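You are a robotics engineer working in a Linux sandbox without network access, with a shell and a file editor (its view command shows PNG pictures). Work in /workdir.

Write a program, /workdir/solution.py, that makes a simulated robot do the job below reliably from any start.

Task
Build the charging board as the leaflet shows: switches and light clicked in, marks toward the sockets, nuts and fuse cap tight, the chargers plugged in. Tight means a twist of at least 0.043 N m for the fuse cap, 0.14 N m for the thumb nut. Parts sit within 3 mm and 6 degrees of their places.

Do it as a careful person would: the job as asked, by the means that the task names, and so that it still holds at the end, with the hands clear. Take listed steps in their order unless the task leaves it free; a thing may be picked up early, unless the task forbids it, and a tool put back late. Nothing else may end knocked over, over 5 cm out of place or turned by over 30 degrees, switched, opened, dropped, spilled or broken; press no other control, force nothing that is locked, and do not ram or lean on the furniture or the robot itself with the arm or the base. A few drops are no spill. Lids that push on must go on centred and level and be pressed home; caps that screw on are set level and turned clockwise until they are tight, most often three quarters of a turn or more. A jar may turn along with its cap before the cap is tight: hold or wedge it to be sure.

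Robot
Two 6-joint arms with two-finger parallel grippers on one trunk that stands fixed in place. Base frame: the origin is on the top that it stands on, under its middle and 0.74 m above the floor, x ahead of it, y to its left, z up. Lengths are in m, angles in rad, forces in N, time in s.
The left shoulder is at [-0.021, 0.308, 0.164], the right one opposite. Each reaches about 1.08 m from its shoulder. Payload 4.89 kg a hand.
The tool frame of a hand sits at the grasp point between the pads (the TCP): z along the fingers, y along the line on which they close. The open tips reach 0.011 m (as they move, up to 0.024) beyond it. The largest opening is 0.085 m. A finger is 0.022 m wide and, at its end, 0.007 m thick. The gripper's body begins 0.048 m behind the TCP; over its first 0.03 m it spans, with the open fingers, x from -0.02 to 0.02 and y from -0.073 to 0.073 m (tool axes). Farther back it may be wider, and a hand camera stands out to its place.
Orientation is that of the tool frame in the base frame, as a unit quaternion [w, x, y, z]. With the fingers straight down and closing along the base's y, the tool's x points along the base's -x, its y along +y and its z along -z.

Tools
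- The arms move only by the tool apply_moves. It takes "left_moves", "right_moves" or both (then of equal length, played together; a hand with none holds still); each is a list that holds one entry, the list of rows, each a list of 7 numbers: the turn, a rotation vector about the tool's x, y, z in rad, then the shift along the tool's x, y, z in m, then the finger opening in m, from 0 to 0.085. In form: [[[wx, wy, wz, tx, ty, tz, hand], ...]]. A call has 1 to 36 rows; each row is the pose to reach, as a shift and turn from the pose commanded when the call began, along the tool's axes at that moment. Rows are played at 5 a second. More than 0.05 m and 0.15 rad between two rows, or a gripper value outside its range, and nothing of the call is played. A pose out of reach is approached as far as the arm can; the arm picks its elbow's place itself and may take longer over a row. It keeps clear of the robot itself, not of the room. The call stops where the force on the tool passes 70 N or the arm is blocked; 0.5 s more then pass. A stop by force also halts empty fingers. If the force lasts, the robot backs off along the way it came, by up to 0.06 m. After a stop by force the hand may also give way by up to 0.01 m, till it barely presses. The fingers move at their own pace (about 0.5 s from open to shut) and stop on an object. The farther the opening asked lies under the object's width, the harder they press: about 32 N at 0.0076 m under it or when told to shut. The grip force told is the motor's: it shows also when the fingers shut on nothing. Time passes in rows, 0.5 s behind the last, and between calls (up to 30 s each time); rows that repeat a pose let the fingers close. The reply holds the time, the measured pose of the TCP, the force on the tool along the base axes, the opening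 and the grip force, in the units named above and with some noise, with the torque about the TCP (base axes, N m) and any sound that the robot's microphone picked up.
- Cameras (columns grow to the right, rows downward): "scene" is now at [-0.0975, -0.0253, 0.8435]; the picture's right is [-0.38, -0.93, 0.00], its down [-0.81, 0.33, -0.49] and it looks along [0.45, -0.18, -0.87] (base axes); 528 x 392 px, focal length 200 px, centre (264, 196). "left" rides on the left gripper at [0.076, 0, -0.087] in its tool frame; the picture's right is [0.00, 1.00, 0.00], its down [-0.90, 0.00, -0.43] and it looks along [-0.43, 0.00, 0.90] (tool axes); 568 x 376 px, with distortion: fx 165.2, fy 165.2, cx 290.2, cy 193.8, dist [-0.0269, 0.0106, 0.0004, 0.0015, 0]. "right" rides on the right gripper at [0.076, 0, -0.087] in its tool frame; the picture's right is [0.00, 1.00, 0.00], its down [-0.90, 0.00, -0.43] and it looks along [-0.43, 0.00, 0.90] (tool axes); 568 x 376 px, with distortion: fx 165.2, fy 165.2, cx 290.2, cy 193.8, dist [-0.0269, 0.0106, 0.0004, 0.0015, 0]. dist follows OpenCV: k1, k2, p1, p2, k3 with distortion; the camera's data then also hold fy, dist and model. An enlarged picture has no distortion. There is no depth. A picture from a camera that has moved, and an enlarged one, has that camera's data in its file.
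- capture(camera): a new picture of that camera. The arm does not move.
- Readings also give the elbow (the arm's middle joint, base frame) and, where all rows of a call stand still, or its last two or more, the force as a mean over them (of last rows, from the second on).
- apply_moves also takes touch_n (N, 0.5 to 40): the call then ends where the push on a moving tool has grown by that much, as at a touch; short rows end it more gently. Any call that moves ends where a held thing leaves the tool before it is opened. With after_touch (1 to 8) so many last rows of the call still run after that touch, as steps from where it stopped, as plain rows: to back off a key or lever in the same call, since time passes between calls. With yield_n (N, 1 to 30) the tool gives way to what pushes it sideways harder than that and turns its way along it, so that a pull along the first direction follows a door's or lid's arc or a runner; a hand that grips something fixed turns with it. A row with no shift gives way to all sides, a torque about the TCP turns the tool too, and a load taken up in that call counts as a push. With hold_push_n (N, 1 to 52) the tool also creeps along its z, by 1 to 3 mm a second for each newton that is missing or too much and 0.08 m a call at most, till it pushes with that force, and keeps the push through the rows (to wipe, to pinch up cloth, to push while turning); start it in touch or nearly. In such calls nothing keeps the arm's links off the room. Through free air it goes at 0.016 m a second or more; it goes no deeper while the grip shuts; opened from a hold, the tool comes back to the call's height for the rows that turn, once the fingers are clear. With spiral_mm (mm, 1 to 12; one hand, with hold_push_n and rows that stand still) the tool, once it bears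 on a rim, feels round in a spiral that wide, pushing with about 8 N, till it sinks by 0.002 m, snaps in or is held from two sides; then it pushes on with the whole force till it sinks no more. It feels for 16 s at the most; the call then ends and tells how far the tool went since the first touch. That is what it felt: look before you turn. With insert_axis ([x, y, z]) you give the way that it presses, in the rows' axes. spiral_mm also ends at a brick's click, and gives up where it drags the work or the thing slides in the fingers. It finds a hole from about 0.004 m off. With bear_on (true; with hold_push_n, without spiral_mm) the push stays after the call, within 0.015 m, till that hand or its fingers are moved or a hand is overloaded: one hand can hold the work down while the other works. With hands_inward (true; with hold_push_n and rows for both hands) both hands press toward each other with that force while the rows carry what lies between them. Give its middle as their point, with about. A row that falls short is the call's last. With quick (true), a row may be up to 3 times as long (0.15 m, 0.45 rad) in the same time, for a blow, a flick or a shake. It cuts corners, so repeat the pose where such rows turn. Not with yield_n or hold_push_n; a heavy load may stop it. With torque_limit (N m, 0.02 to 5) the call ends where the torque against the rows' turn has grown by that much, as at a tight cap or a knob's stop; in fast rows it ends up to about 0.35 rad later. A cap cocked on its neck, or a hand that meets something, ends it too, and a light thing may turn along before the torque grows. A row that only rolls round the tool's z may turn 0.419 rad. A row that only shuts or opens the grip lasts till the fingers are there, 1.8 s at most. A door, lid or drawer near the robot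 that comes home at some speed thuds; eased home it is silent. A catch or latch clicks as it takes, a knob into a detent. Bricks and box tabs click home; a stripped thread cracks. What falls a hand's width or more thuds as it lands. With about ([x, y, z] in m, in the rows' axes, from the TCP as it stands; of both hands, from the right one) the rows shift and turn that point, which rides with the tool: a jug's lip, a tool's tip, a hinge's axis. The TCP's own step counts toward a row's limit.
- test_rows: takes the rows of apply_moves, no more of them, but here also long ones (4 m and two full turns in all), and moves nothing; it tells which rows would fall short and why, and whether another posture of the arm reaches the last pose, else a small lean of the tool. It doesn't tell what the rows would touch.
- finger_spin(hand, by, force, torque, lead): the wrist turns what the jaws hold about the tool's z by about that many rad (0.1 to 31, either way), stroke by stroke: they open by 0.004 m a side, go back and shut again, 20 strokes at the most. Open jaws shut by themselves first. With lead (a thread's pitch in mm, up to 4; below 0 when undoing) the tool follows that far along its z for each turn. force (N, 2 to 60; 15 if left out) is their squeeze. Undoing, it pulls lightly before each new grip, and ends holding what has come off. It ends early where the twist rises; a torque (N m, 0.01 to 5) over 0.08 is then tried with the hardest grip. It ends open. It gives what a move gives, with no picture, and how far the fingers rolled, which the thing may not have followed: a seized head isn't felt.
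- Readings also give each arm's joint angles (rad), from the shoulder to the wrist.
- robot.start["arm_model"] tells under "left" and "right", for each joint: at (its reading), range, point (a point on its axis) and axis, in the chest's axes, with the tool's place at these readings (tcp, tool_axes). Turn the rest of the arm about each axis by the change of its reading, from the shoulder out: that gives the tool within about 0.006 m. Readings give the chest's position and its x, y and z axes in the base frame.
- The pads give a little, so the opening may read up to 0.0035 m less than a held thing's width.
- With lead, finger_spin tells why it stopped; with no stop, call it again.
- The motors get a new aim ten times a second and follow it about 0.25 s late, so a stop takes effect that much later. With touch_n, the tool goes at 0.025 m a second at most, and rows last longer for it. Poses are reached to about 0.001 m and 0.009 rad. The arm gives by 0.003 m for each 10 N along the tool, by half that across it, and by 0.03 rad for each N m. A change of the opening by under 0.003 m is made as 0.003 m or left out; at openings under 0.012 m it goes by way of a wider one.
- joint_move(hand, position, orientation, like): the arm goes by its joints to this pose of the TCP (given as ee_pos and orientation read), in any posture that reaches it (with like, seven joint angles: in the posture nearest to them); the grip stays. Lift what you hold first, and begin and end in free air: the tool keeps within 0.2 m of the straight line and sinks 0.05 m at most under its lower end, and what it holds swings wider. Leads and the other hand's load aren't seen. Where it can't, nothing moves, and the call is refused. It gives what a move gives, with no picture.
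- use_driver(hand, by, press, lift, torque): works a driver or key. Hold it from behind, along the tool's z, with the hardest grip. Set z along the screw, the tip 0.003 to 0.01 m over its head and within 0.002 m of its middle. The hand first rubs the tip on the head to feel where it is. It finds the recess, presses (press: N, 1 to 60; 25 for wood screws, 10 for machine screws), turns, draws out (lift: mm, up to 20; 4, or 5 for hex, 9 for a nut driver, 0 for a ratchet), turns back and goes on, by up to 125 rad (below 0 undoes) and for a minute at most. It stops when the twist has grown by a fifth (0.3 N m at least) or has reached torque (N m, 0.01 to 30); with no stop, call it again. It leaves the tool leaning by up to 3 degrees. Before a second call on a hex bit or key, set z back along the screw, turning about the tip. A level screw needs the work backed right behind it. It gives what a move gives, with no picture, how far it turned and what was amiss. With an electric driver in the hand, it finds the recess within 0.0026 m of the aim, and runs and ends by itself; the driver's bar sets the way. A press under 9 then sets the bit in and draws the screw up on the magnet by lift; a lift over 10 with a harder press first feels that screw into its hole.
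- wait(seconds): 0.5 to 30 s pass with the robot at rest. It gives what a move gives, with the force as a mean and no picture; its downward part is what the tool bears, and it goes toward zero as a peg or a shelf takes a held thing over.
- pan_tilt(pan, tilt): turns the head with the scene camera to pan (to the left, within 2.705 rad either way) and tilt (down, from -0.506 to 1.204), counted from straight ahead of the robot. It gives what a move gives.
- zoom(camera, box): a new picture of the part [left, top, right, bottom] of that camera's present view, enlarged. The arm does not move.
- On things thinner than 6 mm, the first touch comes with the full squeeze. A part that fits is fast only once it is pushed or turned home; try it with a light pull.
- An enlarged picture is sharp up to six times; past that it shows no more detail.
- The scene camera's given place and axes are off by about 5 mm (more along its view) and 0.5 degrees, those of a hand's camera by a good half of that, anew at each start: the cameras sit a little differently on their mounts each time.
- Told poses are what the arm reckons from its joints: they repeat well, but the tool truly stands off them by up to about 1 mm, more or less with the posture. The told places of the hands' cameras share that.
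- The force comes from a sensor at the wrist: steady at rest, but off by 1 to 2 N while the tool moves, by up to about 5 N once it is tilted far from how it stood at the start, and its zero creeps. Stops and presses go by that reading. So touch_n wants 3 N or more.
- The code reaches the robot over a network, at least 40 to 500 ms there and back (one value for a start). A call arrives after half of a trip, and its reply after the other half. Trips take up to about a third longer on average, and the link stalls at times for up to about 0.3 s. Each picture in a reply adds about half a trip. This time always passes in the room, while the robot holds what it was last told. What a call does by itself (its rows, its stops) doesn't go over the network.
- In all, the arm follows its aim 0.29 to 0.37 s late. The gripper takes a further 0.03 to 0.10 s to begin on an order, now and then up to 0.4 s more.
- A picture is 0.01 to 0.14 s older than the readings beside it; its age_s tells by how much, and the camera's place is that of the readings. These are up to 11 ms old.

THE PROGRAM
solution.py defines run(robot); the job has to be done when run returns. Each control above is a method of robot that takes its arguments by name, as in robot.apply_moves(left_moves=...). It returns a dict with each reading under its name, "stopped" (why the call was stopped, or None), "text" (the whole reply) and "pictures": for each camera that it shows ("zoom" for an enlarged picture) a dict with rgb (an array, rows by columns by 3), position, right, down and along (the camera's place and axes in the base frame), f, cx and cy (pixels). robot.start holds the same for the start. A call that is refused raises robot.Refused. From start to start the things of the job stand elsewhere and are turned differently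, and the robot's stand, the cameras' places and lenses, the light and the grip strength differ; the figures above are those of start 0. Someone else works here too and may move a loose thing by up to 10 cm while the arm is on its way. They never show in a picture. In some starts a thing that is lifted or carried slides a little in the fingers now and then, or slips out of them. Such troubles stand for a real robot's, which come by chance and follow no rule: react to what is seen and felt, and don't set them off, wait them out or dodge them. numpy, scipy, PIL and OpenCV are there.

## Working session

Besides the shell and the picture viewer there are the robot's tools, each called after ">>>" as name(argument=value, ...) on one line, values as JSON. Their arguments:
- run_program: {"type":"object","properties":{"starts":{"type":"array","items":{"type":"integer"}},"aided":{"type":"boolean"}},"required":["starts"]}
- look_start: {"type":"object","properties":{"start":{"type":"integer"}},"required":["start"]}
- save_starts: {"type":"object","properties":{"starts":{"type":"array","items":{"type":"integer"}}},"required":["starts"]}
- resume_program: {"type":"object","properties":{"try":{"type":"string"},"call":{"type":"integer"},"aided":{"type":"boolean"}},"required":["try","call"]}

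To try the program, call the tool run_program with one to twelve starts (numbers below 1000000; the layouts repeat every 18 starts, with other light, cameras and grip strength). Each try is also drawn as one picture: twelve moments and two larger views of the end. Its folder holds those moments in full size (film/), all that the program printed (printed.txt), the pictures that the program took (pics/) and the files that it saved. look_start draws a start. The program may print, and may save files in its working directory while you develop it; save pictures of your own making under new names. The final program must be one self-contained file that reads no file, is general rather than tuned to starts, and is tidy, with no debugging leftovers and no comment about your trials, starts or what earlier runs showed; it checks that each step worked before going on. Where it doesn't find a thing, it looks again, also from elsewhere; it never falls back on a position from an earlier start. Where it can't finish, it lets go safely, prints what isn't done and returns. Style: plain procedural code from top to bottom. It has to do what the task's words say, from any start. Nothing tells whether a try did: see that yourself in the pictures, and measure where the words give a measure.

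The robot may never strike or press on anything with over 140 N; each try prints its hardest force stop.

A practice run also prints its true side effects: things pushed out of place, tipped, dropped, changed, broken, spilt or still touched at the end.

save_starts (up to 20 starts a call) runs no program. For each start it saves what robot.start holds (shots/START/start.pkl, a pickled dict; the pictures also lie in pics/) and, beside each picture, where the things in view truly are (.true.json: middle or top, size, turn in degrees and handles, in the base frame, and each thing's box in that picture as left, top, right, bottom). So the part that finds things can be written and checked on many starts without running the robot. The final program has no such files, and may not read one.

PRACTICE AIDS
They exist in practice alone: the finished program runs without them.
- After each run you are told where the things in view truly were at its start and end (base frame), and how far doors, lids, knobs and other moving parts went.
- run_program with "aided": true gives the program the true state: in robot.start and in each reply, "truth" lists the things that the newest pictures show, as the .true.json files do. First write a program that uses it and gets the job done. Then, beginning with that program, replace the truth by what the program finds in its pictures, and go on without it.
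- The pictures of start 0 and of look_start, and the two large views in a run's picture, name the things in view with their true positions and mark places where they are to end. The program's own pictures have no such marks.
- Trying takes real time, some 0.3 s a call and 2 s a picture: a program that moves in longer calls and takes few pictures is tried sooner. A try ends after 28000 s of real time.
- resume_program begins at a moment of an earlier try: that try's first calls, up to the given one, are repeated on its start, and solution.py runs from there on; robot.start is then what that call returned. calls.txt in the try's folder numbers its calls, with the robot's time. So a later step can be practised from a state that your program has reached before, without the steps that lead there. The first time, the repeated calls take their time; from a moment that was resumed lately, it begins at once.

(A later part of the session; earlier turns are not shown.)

```bash
cd /workdir; cat src/60_survey.py src/65_looking.py
```

```text
# ---------------------------------------------------------------- the table, seen from above

def find_table(picture):
    """Note the outline of the grey top that the robot stands on, and the wall where there is one."""
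    ground = np.stack(np.meshgrid(np.arange(-0.8, 1.4, 0.005), np.arange(-1.3, 1.3, 0.005), 0.0), axis=-1)[:, :, 0]
    pixels = project(picture, ground)
    seen = pixels_at(picture["robot"], pixels) > 8.9
    colours = pixels_at(cv2.GaussianBlur(picture["rgb"].astype(np.float32), (0, 0), 1.2), pixels)
    near = seen & (np.linalg.norm(ground, axis=2) < 0.25)
    light, warmth, green = np.moveaxis(tones(colours, np.median(colours[near], axis=0)), -1, 0)
    even = cv2.morphologyEx(light, cv2.MORPH_GRADIENT, np.ones((5, 5))) < 0.15
    grey = even & seen & (np.abs(warmth) < 0.05) & (np.abs(green) < 0.04) & (np.abs(light) < 0.6)
    grey = cv2.morphologyEx(grey.astype(np.uint8), cv2.MORPH_OPEN, np.ones((7, 7)))
    _, patches, sizes, _ = cv2.connectedComponentsWithStats(grey)
    top = ground[(grey > 0) & (sizes[patches, cv2.CC_STAT_AREA] > 400)]
    wall = ground[even & seen & (green > 0.09) & (np.linalg.norm(ground, axis=2) < 1.4)]
    if len(wall) > 2000:
        angles, distances = np.radians(np.arange(0, 360, 0.5)), np.arange(0, 1.5, 0.004)
        wrong = [np.searchsorted(np.sort(wall[::5] @ n), distances) - np.searchsorted(np.sort(top[::5] @ n), distances)
                 for n in np.stack([np.cos(angles), np.sin(angles), 0 * angles], axis=1)]
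        i, j = np.unravel_index(cv2.GaussianBlur(np.array(wrong, float), (0, 0), 2).argmin(), np.shape(wrong))
        state["room"] = [(spin(EZ, angles[i]) @ shift(distances[j] + 0.5, 0, 0), np.array([0.5, 3, 3]), 0.0)]
        top = top[top @ turn(EZ * angles[i])[:, 0] < distances[j]]
    middle, size, angle = cv2.minAreaRect(top[:, :2].astype(np.float32))
    state["table"] = (shift(*middle, 0) @ spin(EZ, np.radians(angle)), np.array(size) / 2)


def inside_table(points):
    """How far each point lies inside that part of the table which the arms reach."""
    frame, half = state["table"]
    return np.minimum(np.min(half - np.abs(carry(inverse(frame), points)[..., :2]), axis=-1),
                      0.95 - np.hypot(points[..., 0] - FOOT[0], np.abs(points[..., 1]) + FOOT[1]))


def table_spots(step, margin):
    """Points all over the table."""
    spots = np.stack(np.meshgrid(np.arange(-0.3, 1.1, step), np.arange(-1.2, 1.2, step), 0.0), axis=-1).reshape(-1, 3)
    return spots[inside_table(spots) > margin]


def clear_view(eye):
    """Move the arms to where they hide least of the table from the scene camera."""
    spots = table_spots(0.04, 0.02)
    ways = (spots - eye) / np.linalg.norm(spots - eye, axis=1, keepdims=True)
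    worth = np.exp(-np.sum((spots - spots.mean(0)) ** 2, axis=1) / 0.3)
    for hand in HANDS:
        choices = perches(hand)
        balls = link_balls(whole_arm(hand, choices)) - (*eye, 0)
        hidden = np.sum(balls[..., :3] ** 2, axis=2)[..., None] - (balls[..., :3] @ ways.T) ** 2 < (balls[..., 3:] + 0.01) ** 2
        costs = hidden.any(1) @ worth + 0.15 * effort(choices, posture(hand)) ** 2
        perch(hand, choices[np.argsort(costs)])


def overview(times=3):
    """The whole table in one fine picture, pieced together from enlarged views of the scene camera."""
    middle = table_spots(0.05, 0).mean(0) - state["eye"]["scene"]
    call("pan_tilt", pan=float(np.arctan2(middle[1], middle[0])), tilt=1.2)
    clear_view(state["eye"]["scene"])
    raw = call("capture", camera="scene")["pictures"]["scene"]
    wide = prepare("scene", raw)
    find_table(wide)
    size = np.array(raw["rgb"].shape[1::-1])
    spots = table_spots(0.02, 0)
    pixels = np.clip(project(wide, np.vstack([spots, spots + 0.05 * EZ])), 0, size)
    coarse = cv2.resize(raw["rgb"], None, fx=times, fy=times, interpolation=cv2.INTER_CUBIC).astype(np.float32)
    fine, tile = coarse.copy(), size // times
    for top in np.arange(pixels[:, 1].min(), pixels[:, 1].max(), tile[1] - 2):
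        band = pixels[(pixels[:, 1] >= top) & (pixels[:, 1] <= top + tile[1]), 0]
        for left in np.arange(band.min(), band.max(), tile[0] - 2):
            corner = np.minimum((left, top), size - tile).astype(int)
            part = call("zoom", camera="scene", box=[*corner.tolist(), *(corner + tile).tolist()])["pictures"]["zoom"]
            scale = times * raw["f"] / part["f"]
            warp = np.array([[scale, 0, times * raw["cx"] - scale * part["cx"]], [0, scale, times * raw["cy"] - scale * part["cy"]]])
            warp[:, 2] += (scale - 1) / 2
            patch_ = cv2.warpAffine(np.dstack([part["rgb"], np.ones(part["rgb"].shape[:2])]).astype(np.float32), warp, tuple(size * times))
            covered = patch_[..., 3] > 0.999
            fine[covered] = patch_[covered, :3] * np.median((coarse[covered] + 1) / (patch_[covered, :3] + 1), axis=0)
    return prepare("scene", dict(raw, rgb=fine, f=times * raw["f"], cx=times * raw["cx"], cy=times * raw["cy"]))


def find_missing(picture, tries):
    """Add what a wide picture shows of the things that are not known yet."""
    for kind in LARGE:
        picture.pop("tones", None)
        discover(picture, [kind], 3)
    picture.pop("tones", None)
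    discover(picture, [kind for kind in COUNTS if kind not in LARGE + ("fuse",)], tries)
    for stand in of_kind("stand")[:not of_kind("fuse")]:
        fuse = {"kind": "fuse", "T": raised(stand["T"], 0.004), "on": stand}
        if not refuted(fuse) if picture["camera"] == "scene" else support(picture, fuse, state["things"]) > 0.7:
            state["things"].append(fuse)
    discover(picture, ["fuse"], 4)


def update_from(picture):
    """Bring the list of things up to date with the picture of the whole table."""
    for base in of_kind("base"):
        follow_up(picture, base, 0.003, 0.12, 0.6)
    for thing in list(state["things"]):
        if "on" not in thing and thing["kind"] not in ("leaflet", "base") and in_view(picture, thing) > 0.5:
            trial = dict(thing)
            fit([picture], [(trial, flat())], 0.003, all_but(thing))
            if support(picture, trial, all_but(thing)) < 0.5:
                forget(thing)
    find_missing(picture, 14)


def hidden(points):
    """Which of these points the last overview did not show."""
    return pixels_at(state["overview"]["robot"], project(state["overview"], points)[None])[0] < 8.9


def survey():
    """Look over the whole table with the scene camera; while something is missing, hidden spots count as taken."""
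    state["overview"] = overview()
    update_from(state["overview"])
    state["cruise"] = CRUISE if of_kind("leaflet") else 0.3
    spots = table_spots(0.04, 0.07)
    state["taken"] = list(spots[hidden(spots)]) if len(state["things"]) < sum(COUNTS.values()) else []


def begin(robot):
    state.update(robot=robot, reply={}, tool={}, eye={}, mount={}, things=[], held={}, room=[], cruise=0.3, adjusted=[], busy=None,
                 barred={hand: [] for hand in HANDS}, lost=[], astray=set(), gone=[], taken=[])
    note_reply(robot.start)
    for camera, raw in robot.start["pictures"].items():
        state["mount"][camera] = np.eye(4)
        state["eye"][camera] = raw["position"] if camera == "scene" else inverse(tool(camera)) @ told_view(raw)
    state["opening"] = {hand: gap(hand) for hand in HANDS}
    find_table(prepare("scene", robot.start["pictures"]["scene"]))


# ---------------------------------------------------------------- looking closely

DOWN = spin(EY, PI)


def board():
    return of_kind("base")[0]


def pointing(point, distance, leans):
    """Tool poses that point down at a place from this distance, leaning by these angles."""
    turns = np.arange(12) * PI / 6
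    return np.array([pose(point) @ spin(EZ, a) @ spin(EY, lean) @ DOWN @ spin(EZ, b) @ shift(0, 0, -distance)
                     for lean in leans for a in turns for b in (turns[::3] if lean else [0])])


def viewpoints(hand, point, distance, leans):
    """Those of them at which a hand can stand freely, and their postures."""
    tools = pointing(point, distance, leans)
    gaps = transit_slack(hand, postures(hand, tools), hand_balls(WIDEST), boxes_of(state["things"]), stump(other(hand)))
    return tools[gaps > 0.001], postures(hand, tools[gaps > 0.001])


def reconcile(pictures, top):
    """Shift the board, and the camera on its mount, till the pictures agree on where the board is."""
    camera, terms, offsets = pictures[0]["camera"], [np.diag([0.01, 0.01, 0.3, 0.3, 0.3])], [np.zeros(5)]
    for picture in pictures:
        T = view(picture)
        ray = middle_of(top) - T[:3, 3]
        terms.append(np.hstack([np.eye(2), np.outer(ray[:2] / ray[2], T[2, :3]) - T[:2, :3]]))
        offsets.append((scan(picture, top, flat(0.04, 0.03), 0.003, parts_on(top)) - top["T"])[:2, 3])
    change = np.linalg.lstsq(np.vstack(terms), np.concatenate(offsets), rcond=None)[0]
    place(top, shift(*change[:2], 0) @ top["T"])
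    state["mount"][camera] = state["mount"][camera] @ pose(change[2:])
    for error in (0.012, 0.008, 0.004):
        fit(pictures, [(top, flat())], error, state["things"], mount=0.003)


def adjust_camera(hand):
    """Find how a hand's camera truly sits on its mount, from several views of the board."""
    top, pictures, taken = board(), [], []
    for x, lean in ((-0.12, 0.0), (0.12, 0.45), (0.0, 0.45), (-0.12, 0.45)):
        tools, stances = viewpoints(hand, carry(top["T"], (x, 0, 0.02)), 0.16, (lean, 0.6))
        if len(tools):
            novelty = [min([apart(T, before)[1] for before in taken] + [1.6]) for T in tools]
            taken.append(tools[np.argmin(effort(stances, posture(hand)) - 3 * np.array(novelty) - 3 * (-tools[:, 2, 2] > 0.85))])
            travel(hand, taken[-1])
            pictures.append(take(hand, outline(top, 0.02)))
    if len(pictures) < 2:
        raise RuntimeError(f"the {hand} hand cannot look at the board")
    before = top["T"]
    reconcile(pictures, top)
    if min(support(picture, top, state["things"]) for picture in pictures) < 0.7:
        place(top, before)
        state["mount"][hand] = np.eye(4)
        raise RuntimeError("the views of the board do not agree")
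    state["adjusted"].append(hand)
    if len(state["adjusted"]) == 1 and apart(top["T"], before)[0] < 0.025:
        adjust_scene(top["T"] @ inverse(before))


def adjust_scene(change):
    """Set the scene camera right, and all that it showed, now that the base has been shifted to its true place."""
    picture, base = state["overview"], board()
    state["mount"]["scene"] = inverse(picture["told"]) @ change @ view(picture)
    rest = [thing for thing in all_but(base) if "on" not in thing]
    for thing in rest:
        place(thing, change @ thing["T"])
    fit([picture], [(base, flat(0, 0))] + [(thing, flat()) for thing in rest if thing["kind"] != "leaflet"], 0.003, state["things"], mount=0.003)


def wide_view(hand):
    return take(hand, carry(tool(hand) @ state["eye"][hand], [(-1, -1, 0.1), (1, 1, 0.1)]))


def follow_up(picture, thing, error, slide=0.03, swing=0.15):
    """Fit a large thing to a picture, from error off or else from slide and swing off; tells whether the picture bears it out."""
    before = thing["T"]
    for far in (False, True):
        if far:
            error = max(error, slide / 20)
            place(thing, scan(picture, thing, flat(slide, swing), error / 2, state["things"]))
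        fit([picture], [(thing, flat())], error, state["things"])
        if support(picture, thing, state["things"]) > 0.5 + 0.1 * far:
            return True
        place(thing, before)
    return False


def inspect(hand, thing):
    """Look at a loose thing from where the hand is, and note how it truly lies; gives the picture, or None if it is not there."""
    picture = take(hand, outline(thing, 0.04))
    others = all_but(thing, *parts_on(thing))
    for neighbour in others:
        if "on" not in neighbour and neighbour["kind"] != "leaflet" and in_view(picture, neighbour) > 0.4:
            before = neighbour["T"]
            fit([picture], [(neighbour, flat(0.003, 0.03))], 0.003, state["things"])
            if support(picture, neighbour, state["things"]) < 0.75:
                place(neighbour, before)
    likely = [thing, dict(thing, T=scan(picture, thing, flat(0.012, 0.15), 0.002, others))]
    found = identify(picture, project(picture, middle_of(thing)), [thing["kind"]], 0.02, others, likely)
    if found:
        place(thing, found["T"])
        thing["askew"] = found.get("askew")
    return found and picture


def loose(kind):
    """The known things of a kind that are not on the board."""
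    return [thing for thing in of_kind(kind) if thing.get("on", thing)["kind"] != "base" or kind == "base"]


def best_view(point, distance):
    """The hand that is best placed to look at a place, and its pose for that."""
    views = [(effort(stance, posture(hand)) + 5 * T[2, 2] + 10 * (hand not in state["adjusted"]), hand, T) for hand in HANDS
             for T, stance in zip(*viewpoints(hand, point, distance, (0, 0.5)))]
    if not views:
        raise RuntimeError("no hand gets a view of the place")
    return min(views, key=lambda choice: choice[0])[1:]


def go_and_look(point):
    """Bring a hand's camera over a place, and note what is new there."""
    hand, goal = best_view(point, 0.16)
    state["opening"][hand] = WIDEST
    travel(hand, goal)
    find_missing(wide_view(hand), 6)


def lose(thing):
    """Strike a thing off the list, and keep in mind where to look for it."""
    state["lost"].append(thing)
    if thing["kind"] in FITS:
        state["astray"].add(thing["kind"])
    forget(thing)


def search(kind):
    """Look for all that was lost where it was lost; and if no loose thing of this kind is known, over the whole table,
    then closely from place to place. Tells whether one is known."""
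    while state["lost"]:
        thing = state["lost"].pop()
        if len(of_kind(thing["kind"])) < COUNTS[thing["kind"]]:
            attempt(go_and_look, middle_of(thing) * (1, 1, 0))
    for _ in range(2):
        if not loose(kind):
            attempt(survey)
    if not loose(kind) and "overview" in state:
        spots = table_spots(0.16, 0.05)
        middle = np.mean([thing["T"][:3, 3] for thing in state["things"]] or spots, axis=0)
        for point in spots[np.argsort(np.linalg.norm(spots - middle, axis=1) - 0.25 * hidden(spots))][:24]:
            if not loose(kind):
                attempt(go_and_look, point)
    return bool(loose(kind))
```

```bash
cd /workdir; cat src/70_planning.py src/75_handling.py
```

```text
# ---------------------------------------------------------------- choosing grips
# A move tells the hand, the grip (the thing's pose in the tool frame), the width pinched, the opening before that,
# the tool's pose for picking, and the pose (relative to the carrier, if any) in which the thing is to end.

# What the fingers pinch to shift a thing (mm): its widths along x and y, and from where to where along its z.
BODY = {"socket": (50, 50, 1, 18), "main switch": (34, 38, 1, 29), "small switch": (22, 38, 1, 29),
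        "pilot light": (13.7, 13.7, 1, 31), "thumb nut": (22, 22, 7, 17), "fuse": (5.5, 5.5, 0, 25),
        "fuse cap": (24, 24, 1, 17), "white charger": (42, 44, 4, 30), "black charger": (42, 44, 4, 30)}
# What they pinch to fit it: the widths along x and y, and where the finger tips may end, the best place first.
HEAD = {"socket": (44.1, 44.1, [(0, 0, 20.5)]), "main switch": (34, 38, [(0, 0, 21)]), "small switch": (22, 38, [(0, 0, 21)]),
        "pilot light": (0, 13.7, [(0, 0, 22)]), "cover": (0, 12, [(0, -4.5, 10.6), (25, -4.5, 10.6)]),
        "thumb nut": (0, 22, [(0, 0, 10.5)]), "fuse": (0, 5.5, [(0, 0, 12)]), "fuse cap": (0, 24, [(0, 0, 7)]),
        **dict.fromkeys(CHARGERS, (42, 44, [(0, 0, 12), (0, 0, 18)]))}
# What is screwed on: its pitch (mm), how far the hand follows it each turn (mm), and the twist (N m) that it gets.
THREADS = {"thumb nut": (1.0, 0.5, 0.2), "fuse cap": (2.0, 2.0, 0.07)}
RELEASE = 0.005
FINGER_ROOM = 0.002


def grip_on(across, toward, tip, width):
    """The grip whose fingers close along across, point toward, and end at tip, all in the thing's frame."""
    return inverse(pose(tip - toward * tip_reach(width), np.column_stack([np.cross(across, toward), across, toward])))


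def same_poses(kind, T):
    """The poses in which a thing cannot be told from how it is; a round one that lies gets a level y axis."""
    if kind not in ROUND:
        return [T]
    if abs(T[2, 2]) > 0.7:
        return [T @ spin(EZ, k * PI / 6) for k in range(12)]
    return [T @ spin(EZ, np.arctan2(T[2, 1], T[2, 0]))]


def hand_room(hand, tools, opening, boxes, wary=0.006):
    """The slack of the hand at each of these poses, and on its way straight down to them."""
    tools, gaps = np.array(tools), np.ones(len(tools))
    for height in (0, 0.04, 0.09):
        left = gaps > 0
        stances = postures(hand, raised(tools[left], height))
        gaps[left] = np.minimum(gaps[left], slack(hand, stances, hand_balls(opening), boxes, stump(other(hand)), FINGER_ROOM, wary))
    return gaps


def discomfort(gaps):
    """What it costs to have only so much slack."""
    return 1000 * np.maximum(0.003 - gaps, 0)


def picks(thing, hand, grip, width, T):
    """The ways in which a hand can take a thing with this grip."""
    tools = np.array([start @ inverse(grip) for start in T])
    boxes = boxes_of(state["things"] if "real" not in thing else all_but(thing["real"]))
    for play_, penalty in ((0.016, 0), (0.009, 2)):
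        gaps = hand_room(hand, tools, width + play_, boxes, 0.0)
        if gaps.max() > 0:
            return [{"hand": hand, "grip": grip, "width": width, "opening": width + play_, "pick": pick,
                     "cost": penalty + discomfort(room) + 0.7 * effort(posture(hand), stance) + 3 * (hand != state["busy"])}
                    for pick, stance, room in zip(tools, postures(hand, tools), gaps) if room > 0]
    return []


def seatings(kind, seat, leans):
    """The hands, grips and seats with which such a thing can be fitted from above, the fingers leaning by one of these angles."""
    *widths, tips = HEAD[kind]
    seats, boxes = np.array(same_poses(kind, seat)), boxes_of(all_but(*loose(kind)))
    results = []
    for hand, lean in product(HANDS, leans):
        for across, width in zip((EX, EY, -EX, -EY), MM * np.array(widths * 2)):
            for tip in tips if width and (kind not in ROUND or across[1] > 0) else ():
                grip = grip_on(across, turn(across * lean) @ -EZ, MM * np.array(tip) + 0.01 * abs(lean) * EZ, width)
                tools = board()["T"] @ seats @ inverse(grip)
                gaps = hand_room(hand, tools, width + RELEASE, boxes)
                if gaps.max() > 0:
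                    results.append((hand, grip, width, seats[gaps > 0], postures(hand, tools[gaps > 0]), discomfort(gaps[gaps > 0])))
                    break
    return results


def final_move(thing, ways):
    """The best move that takes a thing from where it stands to its seat, or None."""
    moves = []
    for hand, grip, width, seats, stances, costs in ways if thing["T"][2, 2] > (0.8 if thing.get("askew") else 0.95) else ():
        for move in picks(thing, hand, grip, width, same_poses(thing["kind"], thing["T"])):
            total = costs + effort(stances, postures(hand, move["pick"])) + 0.5 * np.abs(stances[:, 5]) + 8 * stances[:, 1]
            moves.append(dict(move, final=True, carrier=board(), target=seats[total.argmin()], cost=move["cost"] + total.min()))
    return min(moves, key=lambda move: move["cost"], default=None)


def pinch_point(kind, across, toward, ups, depth):
    """Where the finger tips best end on a thing, and the share of it that they cover.

    The thing rests with each of ups upward, and the fingers keep within depth of its top.
    Fingers that lean only to get at it keep to their own side of it.
    """
    wide_x, wide_y, low, high = np.array(BODY[kind]) * MM
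    side, half = np.cross(across, EZ), 0.0 if kind in ROUND else (wide_y if across[0] else wide_x) / 2 - 0.002
    face = grid(np.linspace(-half, half, 9), np.linspace(low, high, 15)).reshape(-1, 2) @ [side, EZ]
    tips = grid(np.arange(-0.025, 0.0251, MM), np.arange(low - 0.01, high + 0.01, MM)).reshape(-1, 2) @ [side, EZ]
    edge = np.cross(across, toward)
    for up in ups:
        floor = max((MODELS[kind]["points"][0] @ up).min(), (MODELS[kind]["hull"] @ up).max() - depth)
        tips = tips[tips @ up - 0.011 * abs(edge @ up) > floor + FINGER_ROOM + 0.0006]
    if not len(tips):
        return None, 0.0
    offsets = face - tips[:, None]
    covered = (np.abs(offsets @ edge) < 0.0105) & (offsets @ toward < -0.0005) & (offsets @ toward > -0.026)
    centres = covered @ face / np.maximum(covered.sum(1), 1)[:, None]
    wanted = face.mean(0) - 0.025 * (toward - ups[0] * (ups[0] @ toward)) * (ups[0] @ ups[1] > 0.5)
    merit = covered.mean(1) - 5 * np.linalg.norm(centres - wanted, axis=1) - np.abs((centres - tips) @ edge)
    return tips[merit.argmax()], covered[merit.argmax()].mean()


def resting_places(thing, rest):
    """Free places where a thing can be set down, turned as rest is: the carrier, if any, and the poses relative to it."""
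    kind, real = thing["kind"], thing.get("real", thing)
    turned = np.array([spin(EZ, k * PI / 8) @ rest for k in range(16)])
    if kind in CHARGERS and rest[2, 2] > 0.9:
        if not of_kind("rack"):
            return None, np.zeros((0, 4, 4))
        pins = np.vstack(MODELS[kind]["points"][-3:]) @ turned[:, 1, :3].T
        turned[:, 1, 3] = -(pins.max(0) + pins.min(0)) / 2
        carrier, spots = of_kind("rack")[0], np.array([(x, 0, RACK_TOP) for x in np.arange(-0.1, 0.101, 0.02)])
        world, needed = carry(carrier["T"], spots), 0.008
    else:
        turned = np.array([rested(kind, T) for T in turned])
        carrier, spots, needed = None, table_spots(0.04, 0.07), 0.025
        world = spots
    balls = np.column_stack([world + 0.015 * EZ, np.full(len(world), MODELS[kind]["radius"] * 0.85)])
    free = box_gaps(balls[:, None], boxes_of(all_but(real, carrier)) + MAST) > needed
    for point in state["taken"]:
        free &= np.linalg.norm((world - point)[:, :2], axis=1) > 0.05
    return carrier, np.array([pose(spot_) @ T for spot_ in spots[free] for T in turned]).reshape(-1, 4, 4)


def pinches(kind, up, upright):
    """The grips that shift a thing which has this side up: with each its width, how the thing will then lie, and a cost."""
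    for across, width in zip((EX, EY, -EX, -EY), MM * np.array(BODY[kind][:2] * 2)):
        if abs(across @ up) > 0.72 or (kind in ROUND and up[2] > 0.7 and across[1] <= 0):
            continue
        for then in (EZ,) if upright else (EZ, np.cross(across, EZ), np.cross(EZ, across)):
            if then @ up > 0.5:
                styles = [(0, 1), (0.5, 1), (-0.5, 1), (0.8, 1), (-0.8, 1), (0, 0.012)]
            else:
                styles = [(lean, 1) for lean in (0, 0.13, -0.13, 0.26, -0.26) if then @ up > -0.5]
            for lean, depth in styles:
                toward = turn(across * lean) @ -(up + then)
                toward -= across * (across @ toward)
                toward /= np.linalg.norm(toward)
                tip, cover = pinch_point(kind, across, toward, (up, then), depth)
                if cover > 0.14:
                    rest = pose(rotation=np.array([np.cross(across, then), across, then]))
                    yield grip_on(across, toward, tip, width), width, rest, 2 * abs(lean) + 4 * abs(across @ up) - 6 * cover


def shifting_moves(thing, goal, upright):
    """Moves that set a thing down elsewhere, if so asked only upright, the best first."""
    starts, boxes = same_poses(thing["kind"], thing["T"]), boxes_of(all_but(thing.get("real", thing)))
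    moves = []
    for (grip, width, rest, cost), hand in product(pinches(thing["kind"], starts[0][2, :3], upright), HANDS):
        for move in sorted(picks(thing, hand, grip, width, starts), key=lambda move: move["cost"])[:1]:
            carrier, targets = resting_places(thing, rest)
            tools = (carrier["T"] if carrier else np.eye(4)) @ targets @ inverse(grip)
            stances = postures(hand, tools)
            to_foot = np.hypot(tools[:, 0, 3] - FOOT[0], np.abs(tools[:, 1, 3]) + FOOT[1])
            to_mast = np.hypot(np.maximum(tools[:, 0, 3], 0), tools[:, 1, 3])
            costs = (move["cost"] + cost + effort(stances, postures(hand, move["pick"]))
                     + 5 * np.linalg.norm(tools[:, :2, 3] - goal[:2, 3], axis=1) + 60 * np.maximum(0.28 - np.minimum(to_foot, to_mast + 0.08), 0))
            order = np.argsort(costs)
            order = order[arm(hand, stances[order])[2]]
            order = order[spread_out(len(order), 150, 10)]
            moves += [dict(move, final=False, carrier=carrier, target=targets[k], cost=costs[k] + discomfort(room))
                      for k, room in zip(order, hand_room(hand, tools[order], width + 0.012, boxes)) if room > 0]
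    return sorted(moves, key=lambda move: move["cost"])


def spread_out(length, count, dense):
    """About so many places in a list of this length, the first ones close together."""
    return np.unique(np.geomspace(dense, length + dense, count, endpoint=False).astype(int) - dense)[:length]


def end_pose(move):
    return move["carrier"]["T"] @ move["target"] if move["carrier"] else move["target"]


def plan(thing, seat):
    """The first move of the shortest way to bring a thing to its seat on the board, or None."""
    def first_move(thing_, stops):
        if not stops:
            return final_move(thing_, ways)
        moves = shifting_moves(thing_, board()["T"] @ seat, stops == 1)
        for k in spread_out(len(moves), 30 if stops == 1 else 6, 1):
            if first_move({"kind": kind, "T": end_pose(moves[k]), "real": thing}, stops - 1):
                return moves[k]
        return None

    kind, ways = thing["kind"], []
    for leans in [(0,)] + [(0.15, -0.15), (0.3, -0.3)] * (kind not in THREADS and kind != "cover"):
        if not ways or (kind == "fuse" and "on" in thing):
            ways = seatings(kind, seat, leans)
            move = final_move(thing, ways)
            if move:
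                return move
    return (first_move(thing, 1) or first_move(thing, 2)) if ways and kind in BODY else None


# ---------------------------------------------------------------- taking and setting down

NUDGE = 0.055


def look_at(thing, move):
    """Bring a hand over a thing, for this move if there is one, and see how the thing lies; gives the hand, if it got there."""
    hand, goal = (move["hand"], move["pick"]) if move else best_view(middle_of(thing), 0.13)
    if hand not in state["adjusted"]:
        adjust_camera(hand)
    state["opening"][hand] = max(move["opening"], 0.045) if move else WIDEST
    if not get_over(hand, goal, 0.03 if move else 0):
        return None
    picture = inspect(hand, thing.get("on", thing))
    if not picture or ("on" in thing and support(picture, thing, state["things"]) < 0.5):
        missed = thing if picture else thing.get("on", thing)
        state["gone"].append(missed)
        lose(missed)
        find_missing(wide_view(hand), 6)
        raise RuntimeError(f"the {thing['kind']} is not where it was seen")
    return hand


def nudge(thing):
    """Push a thing that no grip reaches toward free room, with shut fingers."""
    middle, others, body = middle_of(thing), boxes_of(all_but(thing)), load_balls(thing["kind"], thing["T"])
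    pushes = []
    for way, hand in product(drum(0, 0, (2000, 0))[::2], HANDS):
        gaps = box_gaps(np.array([body + (*way * k, 0) for k in np.linspace(0, NUDGE, 5)]), others + MAST, 0.08)
        if gaps[1:].min() > min(gaps[0] - 0.0005, 0.004) and inside_table(middle + NUDGE * way) > 0.06:
            behind = middle * (1, 1, 0) + way * (((outline(thing) - middle) @ way).min() - 0.022) + (outline(thing)[:, 2].min() + 0.009) * EZ
            starts = pointing(behind, tip_reach(0), (0, 0.45))
            room = hand_room(hand, starts, 0, boxes_of(state["things"]), 0.0)
            for T, room_ in zip(starts[room > 0], room[room > 0]):
                stroke = line(T, pose(way * (NUDGE + 0.012)) @ T)
                stances = postures(hand, stroke)
                room_ = min(room_, slack(hand, stances, hand_balls(0), others, stump(other(hand)), FINGER_ROOM).min())
                if room_ > 0:
                    cost = 3 * discomfort(room_) + 0.3 * effort(stances[0], posture(hand)) - 200 * gaps[-1] + 20 * T[2, 2]
                    pushes.append((cost + 10 * (hand not in state["adjusted"]), hand, T, stroke, way))
    if not pushes:
        raise RuntimeError(f"no grip is free on the {thing['kind']}")
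    _, hand, start, stroke, way = min(pushes, key=lambda push: push[0])
    state["opening"][hand] = 0.0
    if get_over(hand, start):
        if lower(hand, start) < 0.003:
            play(hand, stroke, touch_n=8.0)
            place(thing, pose(way * max((tool(hand) - start)[:3, 3] @ way - 0.012, 0)) @ thing["T"])
            play(hand, line(tool(hand), pose(-0.006 * way) @ tool(hand)))
        lift(hand, 0.04)


def get_ready(thing, move, seat):
    """Bring a hand right over a thing, with a fresh look at it; gives the move for which it is then ready."""
    for _ in range(8):
        hand = look_at(thing, move)
        move = plan(thing, seat)
        if hand and not move:
            nudge(thing)
            move = plan(thing, seat)
        elif move and move["hand"] == hand:
            distance, angle = apart(tool(hand), raised(move["pick"], tool(hand)[2, 3] - move["pick"][2, 3]))
            if distance < 0.02 and angle < 0.3:
                if accepted(hand, descent(hand, move["pick"])):
                    return move
                move = plan(thing, seat)
    raise RuntimeError(f"no hand gets at the {thing['kind']}")


def take_up(thing, move):
    """Grip the thing under the hand."""
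    hand = move["hand"]
    state["opening"][hand] = move["opening"]
    if lower(hand, move["pick"]) > 0.003:
        lift(hand, 0.04)
        raise RuntimeError(f"something is in the way at the {thing['kind']}")
    set_fingers(hand, 0)
    if not -0.004 < gap(hand) - move["width"] < 0.002:
        set_fingers(hand, move["opening"])
        lift(hand, 0.04)
        raise RuntimeError(f"the fingers missed the {thing['kind']}")
    grip = move["grip"].copy()
    grip[::2, 3] = (inverse(tool(hand)) @ move["pick"] @ grip)[::2, 3]
    if thing.pop("on", None):
        state["gone"].append(dict(thing))
    thing.update(grip=grip, T=tool(hand) @ grip, move=move)
    state["held"][hand] = thing
    freedom = in_hand(hand, 0.003, 0.1) if thing.pop("askew", None) else in_hand(hand, 0.0001, 0.004)
    fit([take(hand, outline(thing, 0.015))], [(thing, freedom)], 0.002, all_but(thing))


def still_held(hand):
    return gap(hand) > 0.6 * state["held"][hand]["move"]["width"]


def let_go(hand, play_):
    """Open the fingers by so much and draw them up off the thing."""
    thing = state["held"].pop(hand)
    set_fingers(hand, max(thing["move"]["width"], gap(hand)) + play_)
    play(hand, line(tool(hand), raised(tool(hand), 0.045)))


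def in_hand(hand, slide, swing):
    """The freedom of a held thing, which may have slid and swung between the pads; the fuse shows too little of that."""
    freedom = np.diag([max(slide, 0.002), 0.001, slide, 0.003, swing, 0.005]) @ np.kron(np.eye(2), tool(hand)[:3, :3].T)
    return freedom[1:2] if state["held"][hand]["kind"] == "fuse" else freedom


def sight(hand, move):
    """Look at the held thing and at what it goes onto, and note how both truly lie; tells whether the first is seen well."""
    thing, carrier = state["held"][hand], move["carrier"]
    picture = take(hand, np.vstack([outline(thing, 0.015), outline(dict(thing, T=end_pose(move)), 0.035)]))
    if not still_held(hand):
        raise RuntimeError(f"the {thing['kind']} has slipped out")
    before, others = thing["T"], all_but(thing)
    fit([picture], [(thing, in_hand(hand, 0.0001, 0.004))], 0.002, others)
    unslid, borne_out = thing["T"], support(picture, thing, others)
    if thing["kind"] != "fuse" and (apart(before, unslid)[0] > 0.001 or borne_out < 0.6):
        place(thing, before)
        place(thing, scan(picture, thing, in_hand(hand, 0.012, 0.35)[::2], 0.001, others))
        fit([picture], [(thing, in_hand(hand, 0.003, 0.1))], 0.002, others)
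        if support(picture, thing, others) < borne_out + 0.05:
            place(thing, unslid)
    if carrier and not follow_up(picture, carrier, 0.004):
        if carrier is not board():
            lose(carrier)
        raise RuntimeError(f"the {carrier['kind']} is not where it was seen")
    return support(picture, thing, others) > 0.6


def aim(move):
    """The tool's pose with which the held thing is where it is to end."""
    return end_pose(move) @ inverse(state["held"][move["hand"]]["grip"])


def set_down(move):
    """Carry the held thing to its resting place and leave it there; if it has swung out of sight, it may touch early."""
    hand = move["hand"]
    travel(hand, aim(move))
    early = 0.014 if sight(hand, move) else 0.045
    goal = raised(aim(move), -0.002)
    if lower(hand, goal, 3.0) > 0.005 and lower(hand, goal, 3.0) > early:
        state["taken"].append(end_pose(move)[:3, 3])
        raise RuntimeError("the resting place is taken")
    thing = state["held"][hand]
    let_go(hand, 0.012)
    place(thing, end_pose(move))


def put_back(hand):
    """Leave what a hand holds where it was taken from, or else on what lies under it."""
    thing = state["held"][hand]
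    spot_ = thing["move"]["pick"]
    try:
        if still_held(hand):
            travel(hand, spot_)
    except RuntimeError:
        spot_ = raised(tool(hand), -tool(hand)[2, 3])
    if still_held(hand):
        lower(hand, raised(spot_, -0.002), 3.0)
    if not still_held(hand):
        lose(thing)
    let_go(hand, 0.012)
```

```bash
cd /workdir; cat src/80_fitting.py src/90_run.py; cat dev/e7.py dev/fast.py dev/drop.py dev/debug.py
```

```text
# ---------------------------------------------------------------- fitting parts to the board

# For each part: how high over its seat it is clear of the board (mm), how high it stands once it has entered (mm),
# and the push (N) that takes it home.
FITS = {"socket": (18, 0, 8), "main switch": (18, 13.5, 25), "small switch": (18, 13.5, 25), "pilot light": (18, 13, 22),
        "cover": (11, 0, 0), "thumb nut": (10, 5.8, 4), "fuse": (9, 0, 0), "fuse cap": (13, 4.5, 4),
        **dict.fromkeys(CHARGERS, (22, 12.5, 30))}
CLICKING = ("main switch", "small switch", "pilot light") + CHARGERS
# The fingers have no room at the seats of these, which slide the last bit by themselves.
SLIDES = {"cover": 0.007, "fuse": 0.008}


def height_left(move):
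    """How far the held thing stands above its seat."""
    return tool(move["hand"])[2, 3] - aim(move)[2, 3]


def press(move, force, **options):
    """Push the held thing straight down, and note if it clicks."""
    hand = move["hand"]
    play(hand, [tool(hand)] * 10, hold_push_n=force, insert_axis=(-tool(hand)[2, :3]).tolist(), **options)
    move["clicked"] = "snap" in state["reply"]["text"] or move.get("clicked", False)


def enter(move, clear, entered):
    """Line the held thing up over its seat and feel it in."""
    hand = move["hand"]
    travel(hand, raised(aim(move), clear + 0.01))
    sight(hand, move)
    for spiral in (3, 4, 5):
        lower(hand, raised(aim(move), clear + 0.003))
        sight(hand, move)
        if apart(state["held"][hand]["grip"], move["grip"])[1] > 0.17:
            raise RuntimeError("it has swung in the fingers")
        lower(hand, raised(aim(move), -0.003), 4.0)
        if entered + 0.002 < height_left(move) < clear + 0.003:
            press(move, 8, spiral_mm=spiral)
        if height_left(move) < entered + 0.002 and still_held(hand):
            return
        play(hand, line(tool(hand), raised(tool(hand), max(clear + 0.004 - height_left(move), 0.004))))
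    raise RuntimeError("it does not go in")


def tighten(move, entered, pitch, lead, torque):
    """Screw the held thing down, the fingers centred on its thread; tells whether it came tight at the thread's end."""
    hand, home = move["hand"], end_pose(move) @ inverse(move["grip"])
    for _ in range(6):
        upright = turn(np.cross(EZ, tool(hand)[:3, 2])) @ tool(hand)[:3, :3]
        centred = pose(home[:3, 3] + max(entered - lead * MM * move.get("turns", 0), 0) * EZ, upright)
        distance, angle = apart(tool(hand), centred)
        if distance > 0.001 or angle > 0.025:
            set_fingers(hand, move["width"] + 0.01)
            play(hand, [centred] * 2)
        reply = call("finger_spin", hand=hand, by=12.0, force=20.0, torque=torque, lead=lead)
        state["opening"][hand] = gap(hand)
        move["turns"] = move.get("turns", 0) + float(re.search(r"rolled: (-?[\d.]+)", reply["text"])[1]) / (2 * PI)
        if reply["stopped"]:
            return "rose to the torque" in reply["text"] and move["turns"] * pitch * MM > 0.6 * entered
    return False


def standing_proud(hand, thing, seat):
    """Look at a part on the board: how far its highest point is over its place, or None if it is not seen there."""
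    base = board()
    play(hand, line(tool(hand), raised(tool(hand), 0.01)) * 3, 0.06)
    place(thing, base["T"] @ seat)
    picture = take(hand, outline(thing, 0.03))
    follow_up(picture, base, 0.002)
    place(thing, base["T"] @ seat)
    trial = dict(thing, T=scan(picture, thing, np.array([[0, 0, 0.016, 0, 0, 0]]), 0.0005, all_but(thing)))
    tilt = min(0.01, 0.0004 / MODELS[thing["kind"]]["radius"])
    fit([picture], [(trial, np.diag([0.0003, 0.0003, 0.005, tilt, tilt, tilt]))], 0.002, all_but(thing))
    if support(picture, trial, all_but(thing)) < 0.5:
        return None
    return (outline(trial) - outline(thing))[:, 2].max()


def grip_again(thing, move, height):
    """Take hold of a part that stands this high over its seat."""
    hand = move["hand"]
    state["opening"][hand] = move["width"] + RELEASE
    lower(hand, raised(end_pose(move) @ inverse(move["grip"]), height))
    set_fingers(hand, 0)
    thing["grip"], state["held"][hand] = move["grip"], thing


def fit_in(move):
    """Bring the held thing to its seat and push or screw it home; tells whether it is felt, heard or seen to be there."""
    hand = move["hand"]
    thing = state["held"][hand]
    kind = thing["kind"]
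    clear, entered, force = np.array(FITS[kind]) * (MM, MM, 1)
    enter(move, clear, entered)
    felt = False
    for harder in (1, 1.3, 1.6):
        if force:
            press(move, force * harder)
        left = max(height_left(move), 0)
        felt |= tighten(move, entered, *THREADS[kind]) if kind in THREADS else move["clicked"] if kind in CLICKING else left < 0.002
        let_go(hand, RELEASE)
        proud = standing_proud(hand, thing, raised(move["target"], -SLIDES.get(kind, 0)))
        seen = proud is not None and proud < 0.0018 + 0.018 * MODELS[kind]["radius"]
        if felt and (seen or proud is None) or not force or harder == 1.6:
            break
        grip_again(thing, move, left if proud is None else max(proud, 0))
    thing["on"] = board()
    return felt or (seen and kind not in THREADS)


# ---------------------------------------------------------------- the job

# The leaflet's steps: each part and where the hand leaves it on the base (mm).
STEPS = [("socket", (x, 33, 18)) for x in COLUMNS] + [("main switch", (-112, -37, 18))]
STEPS += [("small switch", (x, -37, 18)) for x in COLUMNS] + [("pilot light", (-157, -45, 18)), ("cover", (0, 0, 43))]
STEPS += [("thumb nut", (x, y, 44)) for x, y in STUDS] + [("fuse", (*HOLDER, 40)), ("fuse cap", (*HOLDER, 45))]
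STEPS += [(kind, (x, 33, 48)) for kind, x in zip(CHARGERS + CHARGERS[::-1], COLUMNS)]


def attempt(action, *arguments):
    """What the action gives; or None if it runs into trouble, and the hands are then emptied."""
    try:
        return action(*arguments)
    except (RuntimeError, state["robot"].Refused) as trouble:
        print(f"  trouble: {trouble}")
        for hand in list(state["held"]):
            put_back(hand)
        return None


def choose(kind, seat):
    """The loose thing of this kind to take next, and its first move if one is free."""
    things = sorted(loose(kind), key=lambda thing: thing.get("tries", 0) + np.linalg.norm(thing["T"][:3, 3] - board()["T"][:3, 3]))
    for thing in things:
        move = plan(thing, seat)
        if move:
            return thing, move
    return things[0], None


def bring_home(kind, seat):
    """Find such a part, turn it upright if need be, and fit it; tells whether it is in its seat."""
    if kind in CHARGERS:
        search("rack")
    if not search(kind):
        return False
    thing, move = choose(kind, seat)
    thing["tries"] = thing.get("tries", 0) + 1
    for _ in range(4):
        move = get_ready(thing, move, seat)
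        take_up(thing, move)
        if move["final"]:
            return fit_in(move)
        set_down(move)
        move = plan(thing, seat)
    raise RuntimeError(f"the {kind} does not come upright")


def do_step(kind, seat):
    """Fit one part, looking over the table anew if that keeps going wrong; tells whether it worked."""
    print(f"{kind} at {seat[:2]} mm")
    for tries in range(10):
        if tries % 3 == 0:
            state["barred"] = {hand: [] for hand in HANDS}
        if tries % 3 == 2:
            attempt(survey)
        outcome = attempt(bring_home, kind, shift(*MM * np.array(seat)))
        if outcome is not None:
            return outcome
    return False


def run(robot):
    begin(robot)
    left = list(STEPS)
    if search("base"):
        while left and do_step(*left[0]):
            left.pop(0)
    for hand in HANDS:
        attempt(back_off, hand)
    print("not done: " + ", ".join(kind for kind, _ in left) if left else "the board is built")
_attempt = attempt
def attempt(action, *arguments):
    if DEV.get("troubles", 0) >= 5 and action in (bring_home, survey):
        return False
    r = _attempt(action, *arguments)
    if r is None and action is bring_home:
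        DEV["troubles"] = DEV.get("troubles", 0) + 1
    return r
def run(robot):
    begin(robot)
    search("base")
    failed = 0
    for step in STEPS:
        DEV["troubles"] = 0
        try:
            ok = do_step(*step)
        except Exception as e:
            print("crash", repr(e)); ok = False
            for hand in list(state["held"]):
                thing = state["held"][hand]; let_go(hand, 0.01); forget(thing)
        if not ok:
            print("FAILED", step); failed += 1
        if failed >= 3 or state["reply"]["time_s"] > 1700:
            break
    for hand in HANDS:
        attempt(back_off, hand)
_tighten = tighten
def tighten(move, entered, pitch, lead, torque):
    return True if pitch < 1.5 else _tighten(move, entered, pitch, lead, torque)
_proud2 = standing_proud
def standing_proud(hand, thing, seat):
    r = _proud2(hand, thing, seat)
    return 0 if thing["kind"] == "thumb nut" else r
_follow = follow
def follow(hand, tools, opening=None):
    th = state["held"].get(hand)
    rng = DEV.setdefault("rng", np.random.default_rng(int(abs(board()["T"][0, 3]) * 1e6) if of_kind("base") else 1)) if th else None
    if th and th["move"]["final"] and len(tools) > 5 and th["kind"] != "fuse" and DEV.get("dropped") != DEV["step"]:
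        DEV["dropped"] = DEV["step"]
        if rng.random() < {"cover": 1.0, "small switch": 0.3}.get(th["kind"], 0.45):
            local = np.array([carry(inverse(board()["T"]) @ T @ th["grip"], MODELS[th["kind"]]["middle"]) for T in tools])
            over = np.flatnonzero((np.abs(local[:, 0]) < 0.2) & (np.abs(local[:, 1]) < 0.095) & (np.arange(len(tools)) > 1))
            over = over[np.unique(local[over].round(3), axis=0, return_index=True)[1]]
            k = int(rng.choice(over)) if len(over) else len(tools) - 1
            _follow(hand, tools[:k + 1])
            note("INJECTED DROP", th["kind"], local[k])
            set_fingers(hand, th["move"]["width"] + 0.02); set_fingers(hand, 0)
            raise RuntimeError("injected drop")
    return _follow(hand, tools, opening)
_do_step2 = do_step
def do_step(*step):
    DEV["step"] = step
    return _do_step2(*step)


# ---------------------------------------------------------------- dev hooks
import pickle, time, copy, traceback
np.set_printoptions(precision=4, suppress=True, linewidth=170)
DEV = {"n": 0, "t0": time.time(), "truth": {}}
_call = call
def call(control, **arguments):
    t = time.time()
    r = _call(control, **arguments)
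    short = {k: (len(v[0]) if k.endswith("_moves") else v) for k, v in arguments.items()}
    extra = ""
    for h in HANDS:
        if (h + "_moves" in arguments or arguments.get("hand") == h) and control != "test_rows":
            extra = f"p={np.array(r[h+'_ee_pos'])} F={r[h+'_contact_force']} M={r[h+'_moment']} o={r[h+'_opening']} g={r[h+'_gripper_force']}"
    known = ("time_s", "left_", "right_", "chest", "head")
    words = " | ".join(l for l in r["text"].splitlines() if l.strip() and not l.startswith(known) and "joints allow a turn" not in l)
    DEV["n"] += 1
    with open("log.txt", "a") as f:
        f.write(f"[{DEV['n']}] t={r['time_s']} real={time.time()-DEV['t0']:.0f} {control} {short} {extra} {'STOP '+str(r['stopped']) if r['stopped'] else ''} {words[:700] if control not in ('zoom','capture') else ''}\n")
    if r.get("truth"):
        DEV["truth_now"] = r["truth"]
    return r
def note(*a):
    with open("log.txt", "a") as f:
        print("   ", *a, file=f)
def dump(name, **what):
    st = {k: v for k, v in state.items() if k not in ("robot", "reply", "overview")}
    st["reply"] = {k: v for k, v in state["reply"].items() if k != "pictures"}
    def slim(p):
        return dict(p, root=None, rgb=cv2.imencode(".png", np.clip(p["rgb"], 0, 255).round().astype(np.uint8))[1], robot=cv2.imencode(".png", (p["robot"] * 5000).astype(np.uint16))[1], tones=None, grain=None)
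    what = {k: slim(v) if isinstance(v, dict) and "rgb" in v else v for k, v in what.items()}
    pickle.dump(dict(what, state=st, truth=DEV.get("truth_now")), open(name + ".pkl", "wb"))

def rel(T, to=None):
    L = T if to is None else inverse(to) @ T
    return f"{(L[:3,3]*1e3).round(2)} rot {np.degrees(turn_vector(L)).round(2)}"
def draw(p, things=None):
    im = np.clip(p["rgb"], 0, 255).astype(np.uint8).copy()
    im = cv2.resize(im, None, fx=1.5, fy=1.5, interpolation=cv2.INTER_CUBIC)
    for t in (state["things"] if things is None else things):
        P, _, st = visible_edges(p, t, state["things"], most=1500)
        for (u, v), s in zip(project(p, carry(t["T"], P)), st):
            cv2.circle(im, (int(round((u + .5) * 1.5 - .5)), int(round((v + .5) * 1.5 - .5))), 0, (0, 255, 0) if np.linalg.norm(s) > 1.5 else (255, 0, 255), -1)
    return im
def show(name, p=None):
    t = time.process_time()
    cv2.imwrite(f"{DEV['n']:04d}_{name}.jpg", draw(DEV["picture"] if p is None else p)[..., ::-1])
_take = take
def take(hand, points):
    DEV["picture"] = _take(hand, points)
    return DEV["picture"]
_inspect = inspect
def inspect(hand, thing):
    before = thing["T"]; st = copy.deepcopy(state["things"]); DEV["picture"] = None
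    ok = _inspect(hand, thing)
    note("inspect", thing["kind"], bool(ok), "at", middle_of(thing), "up", thing["T"][2, :3].round(1), "moved", rel(thing["T"], before), "sup %.2f" % support(DEV["picture"], thing, state["things"]))
    show("inspect"); dump(f"{DEV['n']:04d}_inspect", picture=DEV["picture"], before=st, index=[t is thing for t in state["things"]].index(True))
    return ok
_sight = sight
def sight(hand, move):
    thing = state["held"][hand]; g = thing["grip"]; c = move["carrier"] and move["carrier"]["T"]; st = copy.deepcopy(state["things"])
    try:
        return _sight(hand, move)
    finally:
        note("sight", thing["kind"], "in hand", rel(thing["grip"] @ inverse(g), None), "sup %.2f" % support(DEV["picture"], thing, state["things"]),
             "" if c is None else "carrier moved " + rel(move["carrier"]["T"], c) + " sup %.2f" % support(DEV["picture"], move["carrier"], state["things"]))
        show("sight"); dump(f"{DEV['n']:04d}_sight", picture=DEV["picture"], before=st, move=move)
_plan = plan
def plan(thing, seat):
    t = time.process_time(); m = _plan(thing, seat)
    note("plan", thing["kind"], middle_of(thing), "%.1fs" % (time.process_time() - t), m and (m["hand"], "FINAL" if m["final"] else end_pose(m)[:3, 3].round(3).tolist(), "tilt %.0f" % np.degrees(np.arccos(-m["pick"][2, 2].clip(-1, 1))), "up then %.0f" % end_pose(m)[2, 2], "w %.0f o %.0f cost %.1f" % (m["width"] * 1e3, m["opening"] * 1e3, m["cost"])))
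    return m
_adjust = adjust_camera
def adjust_camera(hand):
    _adjust(hand)
    note("mount", hand, rel(state["mount"][hand]), "scene", rel(state["mount"]["scene"]), "base", rel(of_kind("base")[0]["T"]))
    show("adjust")
_survey = survey
def survey():
    _survey()
    note("survey missing", {k: COUNTS[k] - len(of_kind(k)) for k in COUNTS if len(of_kind(k)) < COUNTS[k]})
    show("survey", state["overview"]); dump(f"{DEV['n']:04d}_survey", picture=state["overview"])
def checkpoint(name):
    st = {k: v for k, v in state.items() if k not in ("robot", "reply")}
    st["overview"] = dict(st["overview"], rgb=None, root=None, tones=None, grain=None, robot=st["overview"]["robot"].astype(np.float16)) if state["adjusted"] else st["overview"]
    st["reply"] = {k: v for k, v in state["reply"].items() if k != "pictures"}
    pickle.dump(dict(state=st, n=DEV["n"], pictures=state["robot"].start["pictures"]), open(f"cp_{name}.pkl", "wb")); note("CHECKPOINT", name, "call", DEV["n"])
def resume(robot, f):
    d = pickle.load(open(f, "rb")); state.update(d["state"]); state["robot"] = robot; DEV["n"] = d["n"]
    robot.start["pictures"] = d["pictures"]; state["overview"]["robot"] = np.float32(state["overview"]["robot"])
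_fit = fit
def fit(pictures, loose, error, others, mount=0.0):
    if mount and len(pictures) > 1:
        dump(f"{DEV['n']:04d}_bundle", **{f"p{i}": p for i, p in enumerate(pictures)})
    _fit(pictures, loose, error, others, mount)

def true_near(thing):
    c = [t for t in DEV.get("truth_now") or [] if t["name"].split()[-1] in thing["kind"] or t["name"].split()[0] in thing["kind"]]
    if not c: return ""
    t = min(c, key=lambda t: np.linalg.norm(t["centre"] - middle_of(thing)))
    return f"TRUE d={((t['centre'] - middle_of(thing)) * 1e3).round(1)} z={t['foot_top_z']} tilt={t['tilt']}"
_proud = standing_proud
def standing_proud(hand, thing, seat):
    r = _proud(hand, thing, seat)
    note("proud", thing["kind"], r and round(r * 1e3, 1), "sup %.2f" % support(DEV["picture"], thing, state["things"]), true_near(thing))
    show("done"); dump(f"{DEV['n']:04d}_done", picture=DEV["picture"], index=[t is thing for t in state["things"]].index(True), seat=seat)
    return r
_press = press
def press(m, force, **options):
    r = _press(m, force, **options)
    note("off", rel(state["held"][m["hand"]]["T"], end_pose(m)))
    return r
_lower = lower
def lower(hand, goal, touch=5.0):
    r = _lower(hand, goal, touch)
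    if hand in state["held"] and state["reply"]["stopped"]:
        note("off", rel(state["held"][hand]["T"], end_pose(state["held"][hand]["move"])))
    return r
_take_up = take_up
def take_up(thing, m):
    _take_up(thing, m)
    note("took", thing["kind"], "in hand", rel(thing["grip"] @ inverse(m["grip"])), "sup %.2f" % support(DEV["picture"], thing, state["things"]), true_near(thing))
    show("took"); dump(f"{DEV['n']:04d}_took", picture=DEV["picture"])
_find_missing = find_missing
def find_missing(picture, tries):
    n = list(state["things"]); _find_missing(picture, tries)
    if picture["camera"] != "scene":
        note("found", [(t["kind"], middle_of(t).round(3).tolist()) for t in state["things"] if not any(t is o for o in n)])
        show("wide", picture); dump(f"{DEV['n']:04d}_wide", picture=picture, before=n)
_print = print
def print(*a, **k):
    _print(*a, **k)
    if not k: note("PRINT", *a)
_do_step = do_step
def do_step(*step):
    i = STEPS.index(step); note("STEP", i, step); checkpoint(str(i))
    try:
        return _do_step(*step)
    except Exception:
        note("CRASH", traceback.format_exc()); raise
_nudge = nudge
def nudge(thing):
    a = middle_of(thing); dump(f"{DEV['n']:04d}_nudge", index=[t is thing for t in state["things"]].index(True)); _nudge(thing); note("nudged", thing["kind"], a, middle_of(thing))
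```

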